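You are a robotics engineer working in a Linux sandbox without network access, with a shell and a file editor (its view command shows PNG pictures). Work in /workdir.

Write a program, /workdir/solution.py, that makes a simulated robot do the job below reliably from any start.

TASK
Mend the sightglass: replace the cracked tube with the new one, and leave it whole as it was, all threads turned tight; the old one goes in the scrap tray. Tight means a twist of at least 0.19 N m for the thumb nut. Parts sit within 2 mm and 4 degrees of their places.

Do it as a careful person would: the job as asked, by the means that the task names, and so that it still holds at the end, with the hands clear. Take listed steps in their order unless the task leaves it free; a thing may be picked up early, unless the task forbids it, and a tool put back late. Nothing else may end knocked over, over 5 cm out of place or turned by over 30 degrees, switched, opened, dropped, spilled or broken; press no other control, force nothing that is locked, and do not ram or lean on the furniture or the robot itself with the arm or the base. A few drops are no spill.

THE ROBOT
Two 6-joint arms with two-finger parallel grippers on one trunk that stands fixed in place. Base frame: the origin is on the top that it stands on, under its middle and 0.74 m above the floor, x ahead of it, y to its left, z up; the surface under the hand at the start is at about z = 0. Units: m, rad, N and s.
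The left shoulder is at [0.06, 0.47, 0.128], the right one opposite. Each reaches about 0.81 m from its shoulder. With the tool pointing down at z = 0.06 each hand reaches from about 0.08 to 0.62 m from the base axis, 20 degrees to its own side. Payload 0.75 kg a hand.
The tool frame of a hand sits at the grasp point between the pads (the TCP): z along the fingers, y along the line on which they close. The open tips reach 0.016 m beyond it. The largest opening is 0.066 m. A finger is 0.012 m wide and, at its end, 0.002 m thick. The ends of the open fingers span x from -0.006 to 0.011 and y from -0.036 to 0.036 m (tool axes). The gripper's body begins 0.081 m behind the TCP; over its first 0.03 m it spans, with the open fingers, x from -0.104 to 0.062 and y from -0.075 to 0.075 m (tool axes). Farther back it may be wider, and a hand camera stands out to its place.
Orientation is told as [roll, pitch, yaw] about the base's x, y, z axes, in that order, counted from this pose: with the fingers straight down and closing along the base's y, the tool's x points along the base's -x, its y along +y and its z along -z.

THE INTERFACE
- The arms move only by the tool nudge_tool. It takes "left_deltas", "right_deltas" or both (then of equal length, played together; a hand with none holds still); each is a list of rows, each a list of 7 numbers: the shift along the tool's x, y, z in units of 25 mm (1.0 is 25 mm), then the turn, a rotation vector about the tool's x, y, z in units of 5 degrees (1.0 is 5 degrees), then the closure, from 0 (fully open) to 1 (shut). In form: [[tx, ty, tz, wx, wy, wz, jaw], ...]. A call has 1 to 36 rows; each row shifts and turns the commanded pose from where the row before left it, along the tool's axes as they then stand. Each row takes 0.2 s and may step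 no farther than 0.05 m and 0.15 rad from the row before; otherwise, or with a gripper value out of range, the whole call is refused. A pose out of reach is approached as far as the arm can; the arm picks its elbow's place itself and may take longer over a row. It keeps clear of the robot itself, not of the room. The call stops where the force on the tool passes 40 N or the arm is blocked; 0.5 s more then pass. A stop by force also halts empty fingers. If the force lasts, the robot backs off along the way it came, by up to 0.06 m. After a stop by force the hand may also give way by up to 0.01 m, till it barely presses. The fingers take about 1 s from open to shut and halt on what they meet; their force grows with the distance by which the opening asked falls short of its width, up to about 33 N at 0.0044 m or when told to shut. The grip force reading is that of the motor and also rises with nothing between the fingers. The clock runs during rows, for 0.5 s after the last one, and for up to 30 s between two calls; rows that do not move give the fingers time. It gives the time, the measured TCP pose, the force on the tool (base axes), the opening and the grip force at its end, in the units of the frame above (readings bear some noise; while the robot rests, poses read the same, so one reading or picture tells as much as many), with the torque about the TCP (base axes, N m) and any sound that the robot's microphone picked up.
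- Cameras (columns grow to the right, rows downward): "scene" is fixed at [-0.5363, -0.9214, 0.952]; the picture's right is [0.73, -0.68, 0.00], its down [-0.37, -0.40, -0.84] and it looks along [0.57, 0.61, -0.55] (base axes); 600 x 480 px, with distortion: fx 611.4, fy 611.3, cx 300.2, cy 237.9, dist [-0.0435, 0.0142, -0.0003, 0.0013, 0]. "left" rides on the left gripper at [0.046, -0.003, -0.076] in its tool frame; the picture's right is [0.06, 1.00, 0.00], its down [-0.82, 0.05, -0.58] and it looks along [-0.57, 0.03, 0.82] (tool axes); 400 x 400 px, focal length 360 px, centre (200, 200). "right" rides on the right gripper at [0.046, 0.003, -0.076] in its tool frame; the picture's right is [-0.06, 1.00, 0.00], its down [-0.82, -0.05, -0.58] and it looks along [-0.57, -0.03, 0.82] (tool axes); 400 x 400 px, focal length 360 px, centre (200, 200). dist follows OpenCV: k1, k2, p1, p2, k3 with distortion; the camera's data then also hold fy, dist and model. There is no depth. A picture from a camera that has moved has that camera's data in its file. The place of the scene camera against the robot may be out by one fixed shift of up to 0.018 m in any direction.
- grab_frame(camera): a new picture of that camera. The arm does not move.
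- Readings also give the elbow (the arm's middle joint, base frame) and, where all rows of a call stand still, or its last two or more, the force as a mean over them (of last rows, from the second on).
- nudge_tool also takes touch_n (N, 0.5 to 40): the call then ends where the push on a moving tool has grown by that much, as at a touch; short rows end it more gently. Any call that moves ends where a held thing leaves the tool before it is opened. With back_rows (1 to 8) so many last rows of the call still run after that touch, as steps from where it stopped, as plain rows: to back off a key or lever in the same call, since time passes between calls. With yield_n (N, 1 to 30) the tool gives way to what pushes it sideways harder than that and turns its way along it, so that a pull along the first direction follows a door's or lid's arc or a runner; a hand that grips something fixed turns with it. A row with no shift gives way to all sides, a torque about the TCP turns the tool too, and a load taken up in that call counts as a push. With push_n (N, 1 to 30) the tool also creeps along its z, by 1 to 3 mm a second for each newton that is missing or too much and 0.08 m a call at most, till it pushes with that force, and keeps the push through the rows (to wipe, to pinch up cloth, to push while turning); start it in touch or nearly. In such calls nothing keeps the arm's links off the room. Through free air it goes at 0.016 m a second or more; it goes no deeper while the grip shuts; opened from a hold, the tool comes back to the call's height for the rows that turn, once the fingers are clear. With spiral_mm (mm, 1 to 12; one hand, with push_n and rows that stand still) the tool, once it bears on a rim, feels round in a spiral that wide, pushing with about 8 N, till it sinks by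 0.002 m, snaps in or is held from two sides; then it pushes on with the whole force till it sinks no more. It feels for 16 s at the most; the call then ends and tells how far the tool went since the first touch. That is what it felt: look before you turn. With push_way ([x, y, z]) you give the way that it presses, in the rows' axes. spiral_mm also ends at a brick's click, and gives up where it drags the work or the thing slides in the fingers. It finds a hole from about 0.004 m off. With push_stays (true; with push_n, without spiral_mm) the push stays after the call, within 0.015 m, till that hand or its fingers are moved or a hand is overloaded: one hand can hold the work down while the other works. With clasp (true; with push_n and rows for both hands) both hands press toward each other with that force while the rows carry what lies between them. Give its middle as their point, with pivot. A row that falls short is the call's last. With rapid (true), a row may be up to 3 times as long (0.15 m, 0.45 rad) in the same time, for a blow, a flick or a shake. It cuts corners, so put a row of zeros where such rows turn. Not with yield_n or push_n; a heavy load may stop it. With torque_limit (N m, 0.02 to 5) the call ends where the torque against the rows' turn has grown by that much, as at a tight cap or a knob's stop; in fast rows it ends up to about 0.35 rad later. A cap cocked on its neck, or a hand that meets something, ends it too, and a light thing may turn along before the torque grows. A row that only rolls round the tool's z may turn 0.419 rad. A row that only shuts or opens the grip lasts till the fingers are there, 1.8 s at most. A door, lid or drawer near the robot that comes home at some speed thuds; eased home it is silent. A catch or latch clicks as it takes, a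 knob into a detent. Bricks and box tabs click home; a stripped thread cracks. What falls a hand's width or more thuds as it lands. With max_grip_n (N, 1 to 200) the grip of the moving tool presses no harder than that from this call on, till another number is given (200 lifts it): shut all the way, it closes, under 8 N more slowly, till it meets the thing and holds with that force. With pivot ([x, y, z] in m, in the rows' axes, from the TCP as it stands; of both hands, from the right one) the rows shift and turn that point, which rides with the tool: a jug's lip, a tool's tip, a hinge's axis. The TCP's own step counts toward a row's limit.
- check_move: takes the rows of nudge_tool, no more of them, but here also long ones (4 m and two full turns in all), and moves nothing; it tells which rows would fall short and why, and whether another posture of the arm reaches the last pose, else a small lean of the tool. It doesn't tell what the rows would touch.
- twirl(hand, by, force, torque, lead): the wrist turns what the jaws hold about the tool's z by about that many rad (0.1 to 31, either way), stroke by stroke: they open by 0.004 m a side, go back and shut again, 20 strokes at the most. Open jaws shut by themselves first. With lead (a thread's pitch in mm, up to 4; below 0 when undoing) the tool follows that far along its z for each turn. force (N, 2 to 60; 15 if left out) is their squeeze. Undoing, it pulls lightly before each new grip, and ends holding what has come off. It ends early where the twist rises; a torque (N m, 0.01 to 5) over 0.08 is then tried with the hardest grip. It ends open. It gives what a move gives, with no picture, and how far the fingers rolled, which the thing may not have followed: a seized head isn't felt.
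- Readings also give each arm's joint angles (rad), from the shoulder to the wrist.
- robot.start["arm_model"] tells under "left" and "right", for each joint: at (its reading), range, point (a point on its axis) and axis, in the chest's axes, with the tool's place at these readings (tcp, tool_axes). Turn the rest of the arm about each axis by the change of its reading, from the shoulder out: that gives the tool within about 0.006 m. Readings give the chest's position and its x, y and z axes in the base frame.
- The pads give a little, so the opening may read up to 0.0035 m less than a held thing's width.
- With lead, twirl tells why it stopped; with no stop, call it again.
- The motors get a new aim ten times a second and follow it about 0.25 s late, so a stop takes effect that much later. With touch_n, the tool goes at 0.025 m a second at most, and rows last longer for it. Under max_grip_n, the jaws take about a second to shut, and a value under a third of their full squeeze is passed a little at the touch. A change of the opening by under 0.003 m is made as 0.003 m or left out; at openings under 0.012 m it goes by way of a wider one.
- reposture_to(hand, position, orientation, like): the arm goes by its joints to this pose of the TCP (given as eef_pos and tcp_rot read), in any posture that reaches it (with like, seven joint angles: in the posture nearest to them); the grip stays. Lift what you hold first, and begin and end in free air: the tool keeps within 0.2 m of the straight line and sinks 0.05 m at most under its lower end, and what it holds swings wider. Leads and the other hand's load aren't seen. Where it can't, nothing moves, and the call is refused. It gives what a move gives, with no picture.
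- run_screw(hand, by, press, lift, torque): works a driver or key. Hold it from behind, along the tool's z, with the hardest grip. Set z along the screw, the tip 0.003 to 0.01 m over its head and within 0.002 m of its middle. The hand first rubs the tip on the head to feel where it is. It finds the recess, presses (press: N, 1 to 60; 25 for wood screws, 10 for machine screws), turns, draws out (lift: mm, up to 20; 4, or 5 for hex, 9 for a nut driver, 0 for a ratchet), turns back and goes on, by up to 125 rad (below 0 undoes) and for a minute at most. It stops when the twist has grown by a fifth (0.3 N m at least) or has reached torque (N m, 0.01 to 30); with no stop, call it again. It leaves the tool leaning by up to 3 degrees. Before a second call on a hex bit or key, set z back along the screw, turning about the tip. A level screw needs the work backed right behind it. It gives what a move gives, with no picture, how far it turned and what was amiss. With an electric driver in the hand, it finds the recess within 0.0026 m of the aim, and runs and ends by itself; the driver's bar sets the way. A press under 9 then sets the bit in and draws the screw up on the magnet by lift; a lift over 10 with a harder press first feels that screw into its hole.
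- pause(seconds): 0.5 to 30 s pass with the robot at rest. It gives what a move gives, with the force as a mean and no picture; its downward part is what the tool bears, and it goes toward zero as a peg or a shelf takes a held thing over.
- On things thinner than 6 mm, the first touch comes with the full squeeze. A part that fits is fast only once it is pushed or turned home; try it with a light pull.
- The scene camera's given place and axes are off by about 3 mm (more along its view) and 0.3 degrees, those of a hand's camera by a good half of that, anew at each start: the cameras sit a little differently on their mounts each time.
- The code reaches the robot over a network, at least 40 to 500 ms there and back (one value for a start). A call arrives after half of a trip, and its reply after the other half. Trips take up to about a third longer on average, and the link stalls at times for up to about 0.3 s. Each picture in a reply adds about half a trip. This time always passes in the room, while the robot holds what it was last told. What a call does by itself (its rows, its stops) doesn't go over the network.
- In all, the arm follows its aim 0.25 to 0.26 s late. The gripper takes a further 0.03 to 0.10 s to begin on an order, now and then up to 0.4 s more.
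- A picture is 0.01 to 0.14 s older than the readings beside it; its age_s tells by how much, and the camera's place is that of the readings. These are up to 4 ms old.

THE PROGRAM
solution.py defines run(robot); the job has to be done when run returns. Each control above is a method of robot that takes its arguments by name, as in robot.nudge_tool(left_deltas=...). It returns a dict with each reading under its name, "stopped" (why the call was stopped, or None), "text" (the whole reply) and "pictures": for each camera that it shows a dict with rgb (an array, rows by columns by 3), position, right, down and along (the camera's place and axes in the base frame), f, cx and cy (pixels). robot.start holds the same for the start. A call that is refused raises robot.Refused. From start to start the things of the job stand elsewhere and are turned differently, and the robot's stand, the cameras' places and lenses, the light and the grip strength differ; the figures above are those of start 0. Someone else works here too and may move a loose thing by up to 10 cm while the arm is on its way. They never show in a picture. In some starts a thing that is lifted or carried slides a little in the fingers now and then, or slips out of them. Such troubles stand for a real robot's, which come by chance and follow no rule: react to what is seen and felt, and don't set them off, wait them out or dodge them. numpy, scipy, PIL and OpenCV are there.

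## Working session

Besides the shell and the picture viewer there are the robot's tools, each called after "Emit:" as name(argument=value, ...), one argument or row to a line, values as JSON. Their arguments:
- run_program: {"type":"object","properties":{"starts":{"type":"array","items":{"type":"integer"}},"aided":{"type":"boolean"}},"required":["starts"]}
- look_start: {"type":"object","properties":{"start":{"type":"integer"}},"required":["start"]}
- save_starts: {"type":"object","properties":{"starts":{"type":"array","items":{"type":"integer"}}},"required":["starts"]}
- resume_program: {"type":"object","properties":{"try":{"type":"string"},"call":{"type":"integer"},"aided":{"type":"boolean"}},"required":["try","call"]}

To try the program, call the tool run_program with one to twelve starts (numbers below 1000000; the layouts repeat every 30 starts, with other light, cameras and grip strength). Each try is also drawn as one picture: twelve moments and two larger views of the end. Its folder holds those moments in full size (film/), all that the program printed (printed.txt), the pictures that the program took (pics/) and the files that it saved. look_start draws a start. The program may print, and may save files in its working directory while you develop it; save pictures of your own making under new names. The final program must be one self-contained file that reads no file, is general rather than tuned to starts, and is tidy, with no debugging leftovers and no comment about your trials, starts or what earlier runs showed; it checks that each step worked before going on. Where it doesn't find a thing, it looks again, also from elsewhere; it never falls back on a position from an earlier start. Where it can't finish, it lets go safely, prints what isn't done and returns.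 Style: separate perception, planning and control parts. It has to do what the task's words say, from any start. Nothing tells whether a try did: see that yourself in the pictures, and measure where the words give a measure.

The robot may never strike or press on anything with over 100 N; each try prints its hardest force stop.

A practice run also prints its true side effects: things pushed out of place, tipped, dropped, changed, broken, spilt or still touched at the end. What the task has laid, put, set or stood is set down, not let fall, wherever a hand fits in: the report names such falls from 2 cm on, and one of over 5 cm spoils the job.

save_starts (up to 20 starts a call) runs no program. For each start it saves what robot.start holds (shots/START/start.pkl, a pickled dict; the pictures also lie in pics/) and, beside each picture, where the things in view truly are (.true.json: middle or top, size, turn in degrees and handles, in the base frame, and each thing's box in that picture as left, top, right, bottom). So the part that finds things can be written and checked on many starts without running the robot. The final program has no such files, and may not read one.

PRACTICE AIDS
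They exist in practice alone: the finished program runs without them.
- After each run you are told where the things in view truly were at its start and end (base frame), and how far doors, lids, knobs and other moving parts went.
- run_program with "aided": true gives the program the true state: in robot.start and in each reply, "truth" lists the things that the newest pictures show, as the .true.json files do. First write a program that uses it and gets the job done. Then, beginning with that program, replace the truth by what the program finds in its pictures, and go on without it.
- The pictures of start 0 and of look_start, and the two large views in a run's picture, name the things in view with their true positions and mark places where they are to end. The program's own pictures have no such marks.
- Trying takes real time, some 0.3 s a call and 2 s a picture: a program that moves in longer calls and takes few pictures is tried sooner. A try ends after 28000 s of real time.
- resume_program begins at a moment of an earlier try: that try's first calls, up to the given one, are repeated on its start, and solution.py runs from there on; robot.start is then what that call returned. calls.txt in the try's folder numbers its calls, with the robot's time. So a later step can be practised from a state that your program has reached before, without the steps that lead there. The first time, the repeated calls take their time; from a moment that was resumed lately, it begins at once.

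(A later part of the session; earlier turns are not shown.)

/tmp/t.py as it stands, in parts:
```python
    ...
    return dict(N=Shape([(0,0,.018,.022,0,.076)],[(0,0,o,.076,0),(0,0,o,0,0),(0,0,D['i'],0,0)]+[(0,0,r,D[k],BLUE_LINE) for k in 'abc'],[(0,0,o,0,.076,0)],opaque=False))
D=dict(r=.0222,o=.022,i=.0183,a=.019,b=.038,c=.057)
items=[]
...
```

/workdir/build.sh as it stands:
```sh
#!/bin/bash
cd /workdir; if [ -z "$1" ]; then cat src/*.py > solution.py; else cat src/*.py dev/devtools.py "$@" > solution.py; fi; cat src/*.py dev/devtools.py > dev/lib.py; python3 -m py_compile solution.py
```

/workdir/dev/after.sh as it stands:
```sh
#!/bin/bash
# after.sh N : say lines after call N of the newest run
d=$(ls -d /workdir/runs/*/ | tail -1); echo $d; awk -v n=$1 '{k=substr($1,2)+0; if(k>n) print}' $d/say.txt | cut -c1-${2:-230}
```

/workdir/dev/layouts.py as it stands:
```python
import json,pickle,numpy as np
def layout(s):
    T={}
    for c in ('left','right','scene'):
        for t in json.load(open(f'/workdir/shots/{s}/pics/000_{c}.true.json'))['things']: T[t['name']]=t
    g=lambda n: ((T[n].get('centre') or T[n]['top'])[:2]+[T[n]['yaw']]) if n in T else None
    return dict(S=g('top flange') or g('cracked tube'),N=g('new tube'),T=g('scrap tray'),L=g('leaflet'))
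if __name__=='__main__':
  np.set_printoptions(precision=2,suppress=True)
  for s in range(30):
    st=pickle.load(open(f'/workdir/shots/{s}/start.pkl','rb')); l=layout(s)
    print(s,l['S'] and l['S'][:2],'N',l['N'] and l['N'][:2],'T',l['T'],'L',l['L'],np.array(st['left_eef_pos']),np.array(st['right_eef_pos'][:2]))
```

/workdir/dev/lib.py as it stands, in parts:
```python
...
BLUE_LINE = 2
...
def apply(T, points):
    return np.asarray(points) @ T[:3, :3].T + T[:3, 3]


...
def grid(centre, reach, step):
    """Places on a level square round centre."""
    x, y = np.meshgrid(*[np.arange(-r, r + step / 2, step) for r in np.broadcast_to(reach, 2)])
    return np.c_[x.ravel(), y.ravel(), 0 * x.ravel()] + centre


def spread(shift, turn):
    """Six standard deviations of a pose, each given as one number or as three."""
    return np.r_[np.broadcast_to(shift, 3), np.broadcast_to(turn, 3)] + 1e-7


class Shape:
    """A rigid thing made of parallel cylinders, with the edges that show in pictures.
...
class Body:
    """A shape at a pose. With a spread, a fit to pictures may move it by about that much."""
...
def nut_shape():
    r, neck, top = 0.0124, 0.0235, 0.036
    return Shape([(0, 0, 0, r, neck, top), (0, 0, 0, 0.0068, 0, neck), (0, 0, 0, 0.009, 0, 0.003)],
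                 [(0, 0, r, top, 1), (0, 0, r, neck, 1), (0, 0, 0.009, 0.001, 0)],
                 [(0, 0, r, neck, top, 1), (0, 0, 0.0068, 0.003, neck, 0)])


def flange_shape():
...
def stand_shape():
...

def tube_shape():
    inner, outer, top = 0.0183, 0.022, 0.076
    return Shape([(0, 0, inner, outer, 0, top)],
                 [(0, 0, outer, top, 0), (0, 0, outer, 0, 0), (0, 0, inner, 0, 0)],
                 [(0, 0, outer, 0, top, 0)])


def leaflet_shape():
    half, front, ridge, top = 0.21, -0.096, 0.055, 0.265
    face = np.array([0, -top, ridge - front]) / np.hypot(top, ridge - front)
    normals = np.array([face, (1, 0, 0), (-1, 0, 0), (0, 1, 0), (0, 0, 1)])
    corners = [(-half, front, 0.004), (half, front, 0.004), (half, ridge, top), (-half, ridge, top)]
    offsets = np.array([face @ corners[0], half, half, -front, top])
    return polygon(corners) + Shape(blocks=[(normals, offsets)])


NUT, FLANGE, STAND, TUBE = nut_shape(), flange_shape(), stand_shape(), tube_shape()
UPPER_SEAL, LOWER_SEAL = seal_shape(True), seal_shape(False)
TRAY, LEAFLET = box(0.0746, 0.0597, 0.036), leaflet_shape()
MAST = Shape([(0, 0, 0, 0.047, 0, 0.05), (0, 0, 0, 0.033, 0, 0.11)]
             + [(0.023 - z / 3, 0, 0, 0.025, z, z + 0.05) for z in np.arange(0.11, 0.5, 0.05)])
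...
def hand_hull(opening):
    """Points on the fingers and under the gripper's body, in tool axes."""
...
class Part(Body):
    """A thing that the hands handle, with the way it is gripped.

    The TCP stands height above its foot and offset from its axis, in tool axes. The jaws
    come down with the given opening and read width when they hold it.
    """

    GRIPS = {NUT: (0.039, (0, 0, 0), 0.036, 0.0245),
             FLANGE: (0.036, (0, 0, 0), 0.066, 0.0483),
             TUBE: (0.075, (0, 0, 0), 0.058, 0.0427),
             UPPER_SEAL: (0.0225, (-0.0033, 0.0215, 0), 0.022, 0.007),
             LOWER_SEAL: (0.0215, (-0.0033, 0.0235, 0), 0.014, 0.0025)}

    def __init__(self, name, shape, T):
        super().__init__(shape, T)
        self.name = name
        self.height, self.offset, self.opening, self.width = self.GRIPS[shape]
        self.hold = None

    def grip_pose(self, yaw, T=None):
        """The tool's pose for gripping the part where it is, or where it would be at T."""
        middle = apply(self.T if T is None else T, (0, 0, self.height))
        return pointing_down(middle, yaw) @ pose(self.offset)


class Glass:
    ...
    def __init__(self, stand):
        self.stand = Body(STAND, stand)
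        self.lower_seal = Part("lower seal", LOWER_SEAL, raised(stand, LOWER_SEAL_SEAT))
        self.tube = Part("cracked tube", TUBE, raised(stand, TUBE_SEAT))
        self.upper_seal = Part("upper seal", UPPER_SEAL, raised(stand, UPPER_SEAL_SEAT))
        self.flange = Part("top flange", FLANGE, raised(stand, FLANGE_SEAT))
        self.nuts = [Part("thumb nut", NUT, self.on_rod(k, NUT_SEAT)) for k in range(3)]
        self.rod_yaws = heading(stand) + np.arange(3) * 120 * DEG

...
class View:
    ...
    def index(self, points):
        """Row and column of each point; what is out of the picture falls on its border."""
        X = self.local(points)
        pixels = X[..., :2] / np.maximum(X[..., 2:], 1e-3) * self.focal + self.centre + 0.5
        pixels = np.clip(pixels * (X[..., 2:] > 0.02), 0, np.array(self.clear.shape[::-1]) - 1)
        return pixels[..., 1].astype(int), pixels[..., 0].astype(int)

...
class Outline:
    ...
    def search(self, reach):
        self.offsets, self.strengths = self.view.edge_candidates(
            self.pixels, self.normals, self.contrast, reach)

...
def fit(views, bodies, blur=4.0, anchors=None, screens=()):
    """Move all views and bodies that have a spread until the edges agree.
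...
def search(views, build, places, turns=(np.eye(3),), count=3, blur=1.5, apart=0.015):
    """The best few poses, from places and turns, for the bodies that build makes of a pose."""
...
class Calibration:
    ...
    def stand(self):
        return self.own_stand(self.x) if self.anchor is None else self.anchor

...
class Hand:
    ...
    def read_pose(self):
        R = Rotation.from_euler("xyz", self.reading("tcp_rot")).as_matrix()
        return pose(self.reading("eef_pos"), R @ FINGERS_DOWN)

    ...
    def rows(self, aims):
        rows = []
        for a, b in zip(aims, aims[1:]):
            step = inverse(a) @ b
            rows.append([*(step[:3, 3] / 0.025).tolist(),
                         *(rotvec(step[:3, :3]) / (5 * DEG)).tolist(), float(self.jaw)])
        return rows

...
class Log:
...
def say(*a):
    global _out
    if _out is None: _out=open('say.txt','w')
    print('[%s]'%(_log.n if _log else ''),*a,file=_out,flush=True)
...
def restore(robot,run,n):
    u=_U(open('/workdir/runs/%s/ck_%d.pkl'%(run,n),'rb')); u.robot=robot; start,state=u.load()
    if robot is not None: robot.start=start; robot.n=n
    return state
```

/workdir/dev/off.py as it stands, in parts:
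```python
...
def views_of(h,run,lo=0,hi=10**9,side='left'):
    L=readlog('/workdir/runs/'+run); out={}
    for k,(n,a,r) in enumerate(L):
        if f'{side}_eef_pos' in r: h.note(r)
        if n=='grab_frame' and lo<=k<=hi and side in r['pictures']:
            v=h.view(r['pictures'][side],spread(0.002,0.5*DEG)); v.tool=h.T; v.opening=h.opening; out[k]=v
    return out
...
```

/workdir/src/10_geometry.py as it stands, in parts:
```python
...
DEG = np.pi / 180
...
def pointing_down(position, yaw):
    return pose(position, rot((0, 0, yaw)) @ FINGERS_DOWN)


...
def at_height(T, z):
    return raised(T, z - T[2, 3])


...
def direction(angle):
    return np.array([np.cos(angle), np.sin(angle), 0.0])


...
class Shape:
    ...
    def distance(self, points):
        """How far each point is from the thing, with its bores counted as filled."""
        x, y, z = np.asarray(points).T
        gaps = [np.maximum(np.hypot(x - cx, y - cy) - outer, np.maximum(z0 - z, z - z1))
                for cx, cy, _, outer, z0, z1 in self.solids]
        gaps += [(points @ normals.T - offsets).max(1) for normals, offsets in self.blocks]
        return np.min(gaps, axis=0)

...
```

View /tmp/o.png

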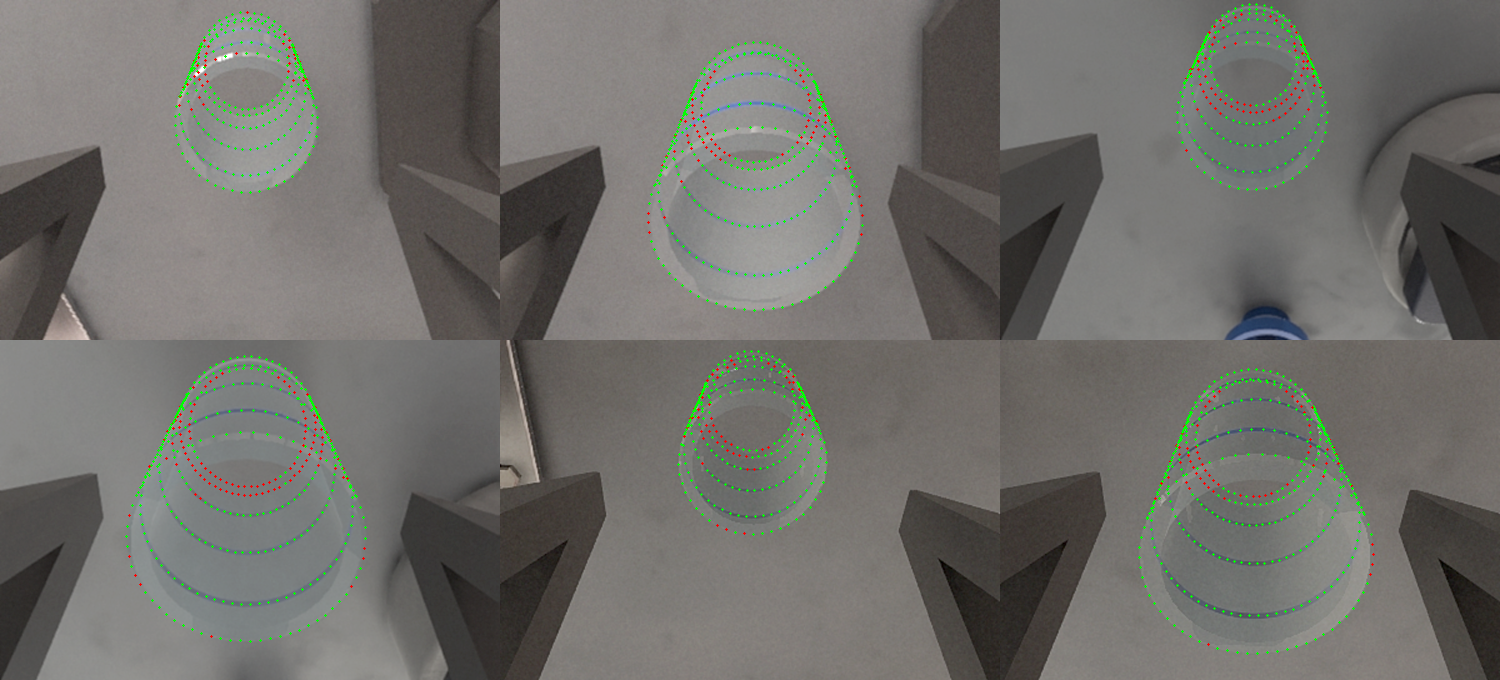

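```bash
cd /workdir && sed -i 's/(0,0,o,.076,0),(0,0,o,0,0),(0,0,D\[.i.\],0,0)/(0,0,o,D["t"],0),(0,0,o,D["i"],0)/; s/i=.0183,a=.019,b=.038,c=.057/i=0.,t=.076,a=.0144,b=.038,c=.0616/; s/roiabc/roitac/' /tmp/t.py && python3 /tmp/t.py
```

```text
4 0.631715714931488 0.6995211017863419 654 [ 30.15 313.86  -1.03] 0.1115948916005702
5 0.6976692080497742 0.7198391703439162 656 [ 6.06 99.79 -1.19] 0.022915842817944256
9 0.717970073223114 0.7150278200720475 671 [262.43 259.78  -0.85] 0.07673167037845455
10 0.7039176523685455 0.7178516001543988 668 [160.39 228.16   0.16] 0.09139624191686702
13 0.5380217432975769 0.6330380916249866 680 [ 55.77 110.51  -0.06] 0.25850036490104256
18 0.7091934680938721 0.7164189391680374 654 [ 59.69 303.1   -0.56] 0.1087397565031547
19 0.7213816344738007 0.7116146897470371 667 [182.5  397.74   0.07] 0.21099451119524437
22 0.577071338891983 0.6699284451190651 666 [-12.3  256.39  -0.45] 0.09539742762519958
24 0.6074520647525787 0.7030931966150469 673 [323.86  32.91   1.23] 0.11075870964445927
26 0.6415635645389557 0.7072962609521766 658 [134.11 225.05  -0.  ] 0.14589702808879484
{'r': np.float64(21.89), 'o': np.float64(21.72), 'i': np.float64(-1.21), 't': np.float64(75.41), 'a': np.float64(14.65), 'c': np.float64(62.28)} sd [0.01 0.01 0.08 0.03 0.06 0.03] rms 0.49651361120859244 0.7181117997685174
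```

```bash
cd /workdir && python3 - <<'E'
p='/workdir/src/20_parts.py'; s=open(p).read()
a=s.index('def tube_shape'); b=s.index('def leaflet_shape')
s=s[:a]+'''def tube_shape(clear):
    inner, outer, top = 0.0183, 0.0219, 0.0755
    rings = [(0, 0, outer, z, BLUE_LINE) for z in (0.0147, 0.038, 0.0623)]
    return Shape([(0, 0, inner, outer, 0, top)],
                 [(0, 0, outer, top, 0), (0, 0, outer, 0, 0)] + (rings if clear else []),
                 [(0, 0, outer, 0, top, 0)], opaque=not clear)


'''+s[b:]
s=s.replace('''NUT, FLANGE, STAND, TUBE = nut_shape(), flange_shape(), stand_shape(), tube_shape()
''','''NUT, FLANGE, STAND = nut_shape(), flange_shape(), stand_shape()
NEW_TUBE, OLD_TUBE = tube_shape(True), tube_shape(False)
''')
s=s.replace('''             TUBE: (0.075, (0, 0, 0), 0.058, 0.0427),
''','''             NEW_TUBE: (0.075, (0, 0, 0), 0.058, 0.0427),
             OLD_TUBE: (0.075, (0, 0, 0), 0.056, 0.0427),
''').replace('"cracked tube", TUBE','"cracked tube", OLD_TUBE')
s=s.replace('UPPER_SEAL, LOWER_SEAL =','TUBE=OLD_TUBE\nUPPER_SEAL, LOWER_SEAL =')
open(p,'w').write(s)
E
./build.sh /dev/null; cat > /tmp/t.py <<'E'
import sys; sys.path.insert(0,'/workdir/dev')
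from off import *
import lib,glob
from layouts import layout
for s in (3,4,5,9,10,13,18,19,22,24,26,29):
    run=f'025_start{s}'; n=int(sorted(glob.glob(f'/workdir/runs/{run}/ck_*'))[0].split('_')[-1][:-4]); job=restore(None,run,n); h=job.left
    V=list(views_of(h,run,0,n).values())[-3:]; l=layout(s); S=job.glass.stand.T
    N=apply(S,np.r_[np.array(l['N'][:2])-l['S'][:2],0])
    t=time.time();o=''
    for v in V: v.spread=None
    r=search(V,lambda T:[Body(NEW_TUBE,T)],grid((.15,.25,0),(.3,.35),.003),count=3,blur=1.2,apart=.04)
    for sc,T in r:
        b=Body(NEW_TUBE,T,spread((.005,.005,.001),0)); fit(V,[b],3.0)
        R=Body(Shape(circles=NEW_TUBE.circles[2:]),b.T); fit(V,[R],1.0)
        o+=' | %.2f s%.2f r%.2f/%d %s'%(sc,b.support,R.support,R.points,(b.T[:2,3]-N[:2])*1e3)
    print(s,o,'%.1f'%(time.time()-t))
E
python3 /tmp/t.py
```

```text
3  | 0.24 s0.46 r0.34/115 [ 0.03 -1.32] | 0.20 s0.35 r0.30/51 [ 228.68 -355.56] | 0.20 s0.30 r0.23/60 [-141.04 -193.2 ] 1.1
4  | 0.35 s0.55 r0.42/124 [2.27 1.88] | 0.21 s0.30 r0.36/60 [-117.   -187.49] | 0.19 s0.35 r0.33/57 [ 153.78 -237.48] 1.1
5  | 0.21 s0.34 r0.35/60 [-101.12   27.09] | 0.20 s0.30 r0.31/57 [168.08 -30.93] | 0.17 s0.31 r0.25/60 [160.55  10.82] 1.1
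9  | 0.28 s0.60 r0.55/50 [-2.   -0.69] | 0.21 s0.32 r0.34/60 [-356.57 -136.33] | 0.19 s0.34 r0.26/51 [   9.12 -296.95] 1.1
10  | 0.32 s0.68 r0.62/73 [-1.91 -0.22] | 0.21 s0.38 r0.37/54 [   9.39 -193.53] | 0.19 s0.32 r0.35/57 [-258.67 -155.9 ] 1.1
13  | 0.28 s0.66 r0.66/52 [-0.51  0.46] | 0.21 s0.27 r0.36/60 [-140.71   18.66] | 0.20 s0.30 r0.32/51 [ 125.1  -213.53] 1.1
18  | 0.47 s0.61 r0.52/141 [-0.72 -0.51] | 0.21 s0.30 r0.38/57 [-197.72 -183.17] | 0.19 s0.35 r0.29/61 [  55.41 -191.36] 1.1
19  | 0.24 s0.60 r0.46/79 [-1.15 -0.83] | 0.20 s0.31 r0.37/60 [-266.95 -274.99] | 0.18 s0.31 r0.32/57 [   7.83 -322.18] 1.1
22  | 0.43 s0.60 r0.61/141 [1.2  1.82] | 0.20 s0.35 r0.40/60 [ -77.77 -132.92] | 0.20 s0.34 r0.35/57 [ 192.62 -180.46] 1.1
24  | 0.36 s0.66 r0.61/51 [ 0.77 -0.52] | 0.21 s0.36 r0.32/54 [-138.14  -25.29] | 0.20 s0.32 r0.36/57 [-413.43   44.6 ] 1.1
26  | 0.32 s0.57 r0.55/91 [-6.22  1.07] | 0.21 s0.33 r0.20/57 [-267.31 -146.87] | 0.21 s0.34 r0.26/54 [  -6.05 -207.4 ] 1.2
29  | 0.23 s0.62 r0.45/74 [-3.88  2.05] | 0.20 s0.33 r0.38/57 [-330.81 -372.66] | 0.18 s0.31 r0.30/57 [ -45.2  -404.92] 1.2
```

```bash
cd /workdir && cat > dev/exp9.py <<'E'
def run(robot):
    global _log
    robot=_log=Log(robot); job=restore(robot,'025_start3',20); h=job.left
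    base=h.chain.points[0]*(1,1,0); first=True
    for b,r,z in ((-93,.154,.075),(-93,.14,.075),(-93,.125,.075),(-93,.154,.095),(-30,.14,.075),(-30,.125,.075),(-30,.11,.075),(-93,.18,.03),(-93,.2,.03),(-30,.17,.03),(-130,.2,.03)):
        o=''
        for roll in np.arange(-150,151,30):
            G=pointing_down(base+r*direction(b*DEG)+(0,0,z),(b+roll)*DEG); P=[h.read_pose(),at_height(G,0.25),G]
            rep=robot.check_move(left_deltas=h.rows(P)); 
            if first or (b,r,roll)==(-93,.125,150): say({k:v for k,v in rep.items()}); first=False
            o+=' x' if 'short' in rep['text'] and 'body' in rep['text'] else ' .'
        say(b,r,z,o)
    for x,y in ((.015,.102),(.054,.109),(0.0,0.085),(.1,0.)):
        o=''
        for yaw in np.arange(-240,61,30):
            G=pointing_down((x,y,.075),yaw*DEG); P=[h.read_pose(),pointing_down((.1,.15,.25),-1.57),at_height(G,0.25),G]
            rep=robot.check_move(left_deltas=h.rows(P)); o+=' %d:%s%.0f'%(yaw,'x' if 'body' in rep['text'] else '.',1e3*MAST.distance(apply(G,hand_hull(.058))).min())
        say(x,y,o)
E
./build.sh dev/trace.py dev/exp9.py
```

```text
(no output)
```

Emit:
resume_program(
  try="025_start3",
  call=20,
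)

```text
start 3: the program ran to its end; ended at 87 s after 165 calls; force stops 0; side effects: none; picture: runs/026_start3/film.png
truly, at the start (base frame, m): new tube middle [0.051, 0.316, 0.038], turned 94.0 degrees; top flange middle [0.17, 0.11, 0.152], turned -90.0 degrees; thumb nut middle [0.214, 0.11, 0.164], turned -90.0 degrees; thumb nut middle [0.148, 0.148, 0.164], turned -90.0 degrees; thumb nut middle [0.148, 0.072, 0.164], turned -90.0 degrees; cracked tube middle [0.17, 0.11, 0.099], turned -90.0 degrees; scrap tray top [0.336, -0.1, 0.004], turned -111.0 degrees; leaflet middle [0.422, 0.431, 0.133], turned -75.0 degrees
truly, at the end (base frame, m): new tube middle [0.051, 0.316, 0.038], turned 94.0 degrees; top flange middle [0.17, 0.11, 0.152], turned -90.0 degrees; thumb nut middle [0.214, 0.11, 0.164], turned -90.0 degrees; thumb nut middle [0.148, 0.148, 0.164], turned -90.0 degrees; thumb nut middle [0.148, 0.072, 0.164], turned -90.0 degrees; cracked tube middle [0.17, 0.11, 0.099], turned -90.0 degrees; scrap tray top [0.336, -0.1, 0.004], turned -111.0 degrees; leaflet middle [0.422, 0.431, 0.133], turned -75.0 degrees
```

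```bash
cd /workdir && dev/after.sh 12 900
```

```text
/workdir/runs/026_start3/
[21] {'stopped': None, 'text': 'left hand would fall short: row 1, 2 (row 1: joint 6 at its end (1 is at the shoulder); short by 0.034 m and 0.419 rad; another posture of the arm reaches the last pose)', 'left hand would fall short': 'row 1, 2 (row 1: joint 6 at its end (1 is at the shoulder); short by 0.034 m and 0.419 rad; another posture of the arm reaches the last pose)', 'pictures': {}}
[31] -93 0.154 0.075  . . x x . . . . x x .
[42] -93 0.14 0.075  . . x x x . . x x x x
[53] {'stopped': None, 'text': "left hand would fall short: row 2 (row 2: the arm would meet the robot's body; short by 0.03 m and 0.0 rad; no clear posture reaches the last pose from here)", 'left hand would fall short': "row 2 (row 2: the arm would meet the robot's body; short by 0.03 m and 0.0 rad; no clear posture reaches the last pose from here)", 'pictures': {}}
[53] -93 0.125 0.075  . . x x x . x x x x x
[64] -93 0.154 0.095  . . . . . . . . . . .
[75] -30 0.14 0.075  . x x x x . . x x x .
[86] -30 0.125 0.075  x x x x x . x x x x x
[97] -30 0.11 0.075  x x x x x x x x x x x
[108] -93 0.18 0.03  . . . . . . . . . . .
[119] -93 0.2 0.03  . . . . . . . . . . .
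[130] -30 0.17 0.03  . x x x . . . x x x .
[141] -130 0.2 0.03  . . . . . . . . . . .
[152] 0.015 0.102  -240:.-4 -210:.3 -180:.2 -150:.-12 -120:x-14 -90:.-20 -60:.-9 -30:.3 0:.2 30:.-11 60:.6
[163] 0.054 0.109  -240:.13 -210:.26 -180:.9 -150:.-17 -120:.-18 -90:.-12 -60:.13 -30:.26 0:.9 30:.23 60:.30
[174] 0.0 0.085  -240:.-15 -210:x-12 -180:x-11 -150:x-11 -120:x-14 -90:x-4 -60:.-12 -30:x-13 0:x-11 30:.-7 60:.-16
[185] 0.1 0.0  -240:.-1 -210:.-9 -180:.-10 -150:.-9 -120:.-1 -90:.11 -60:.-1 -30:.9 0:.28 30:.9 60:.-1
```

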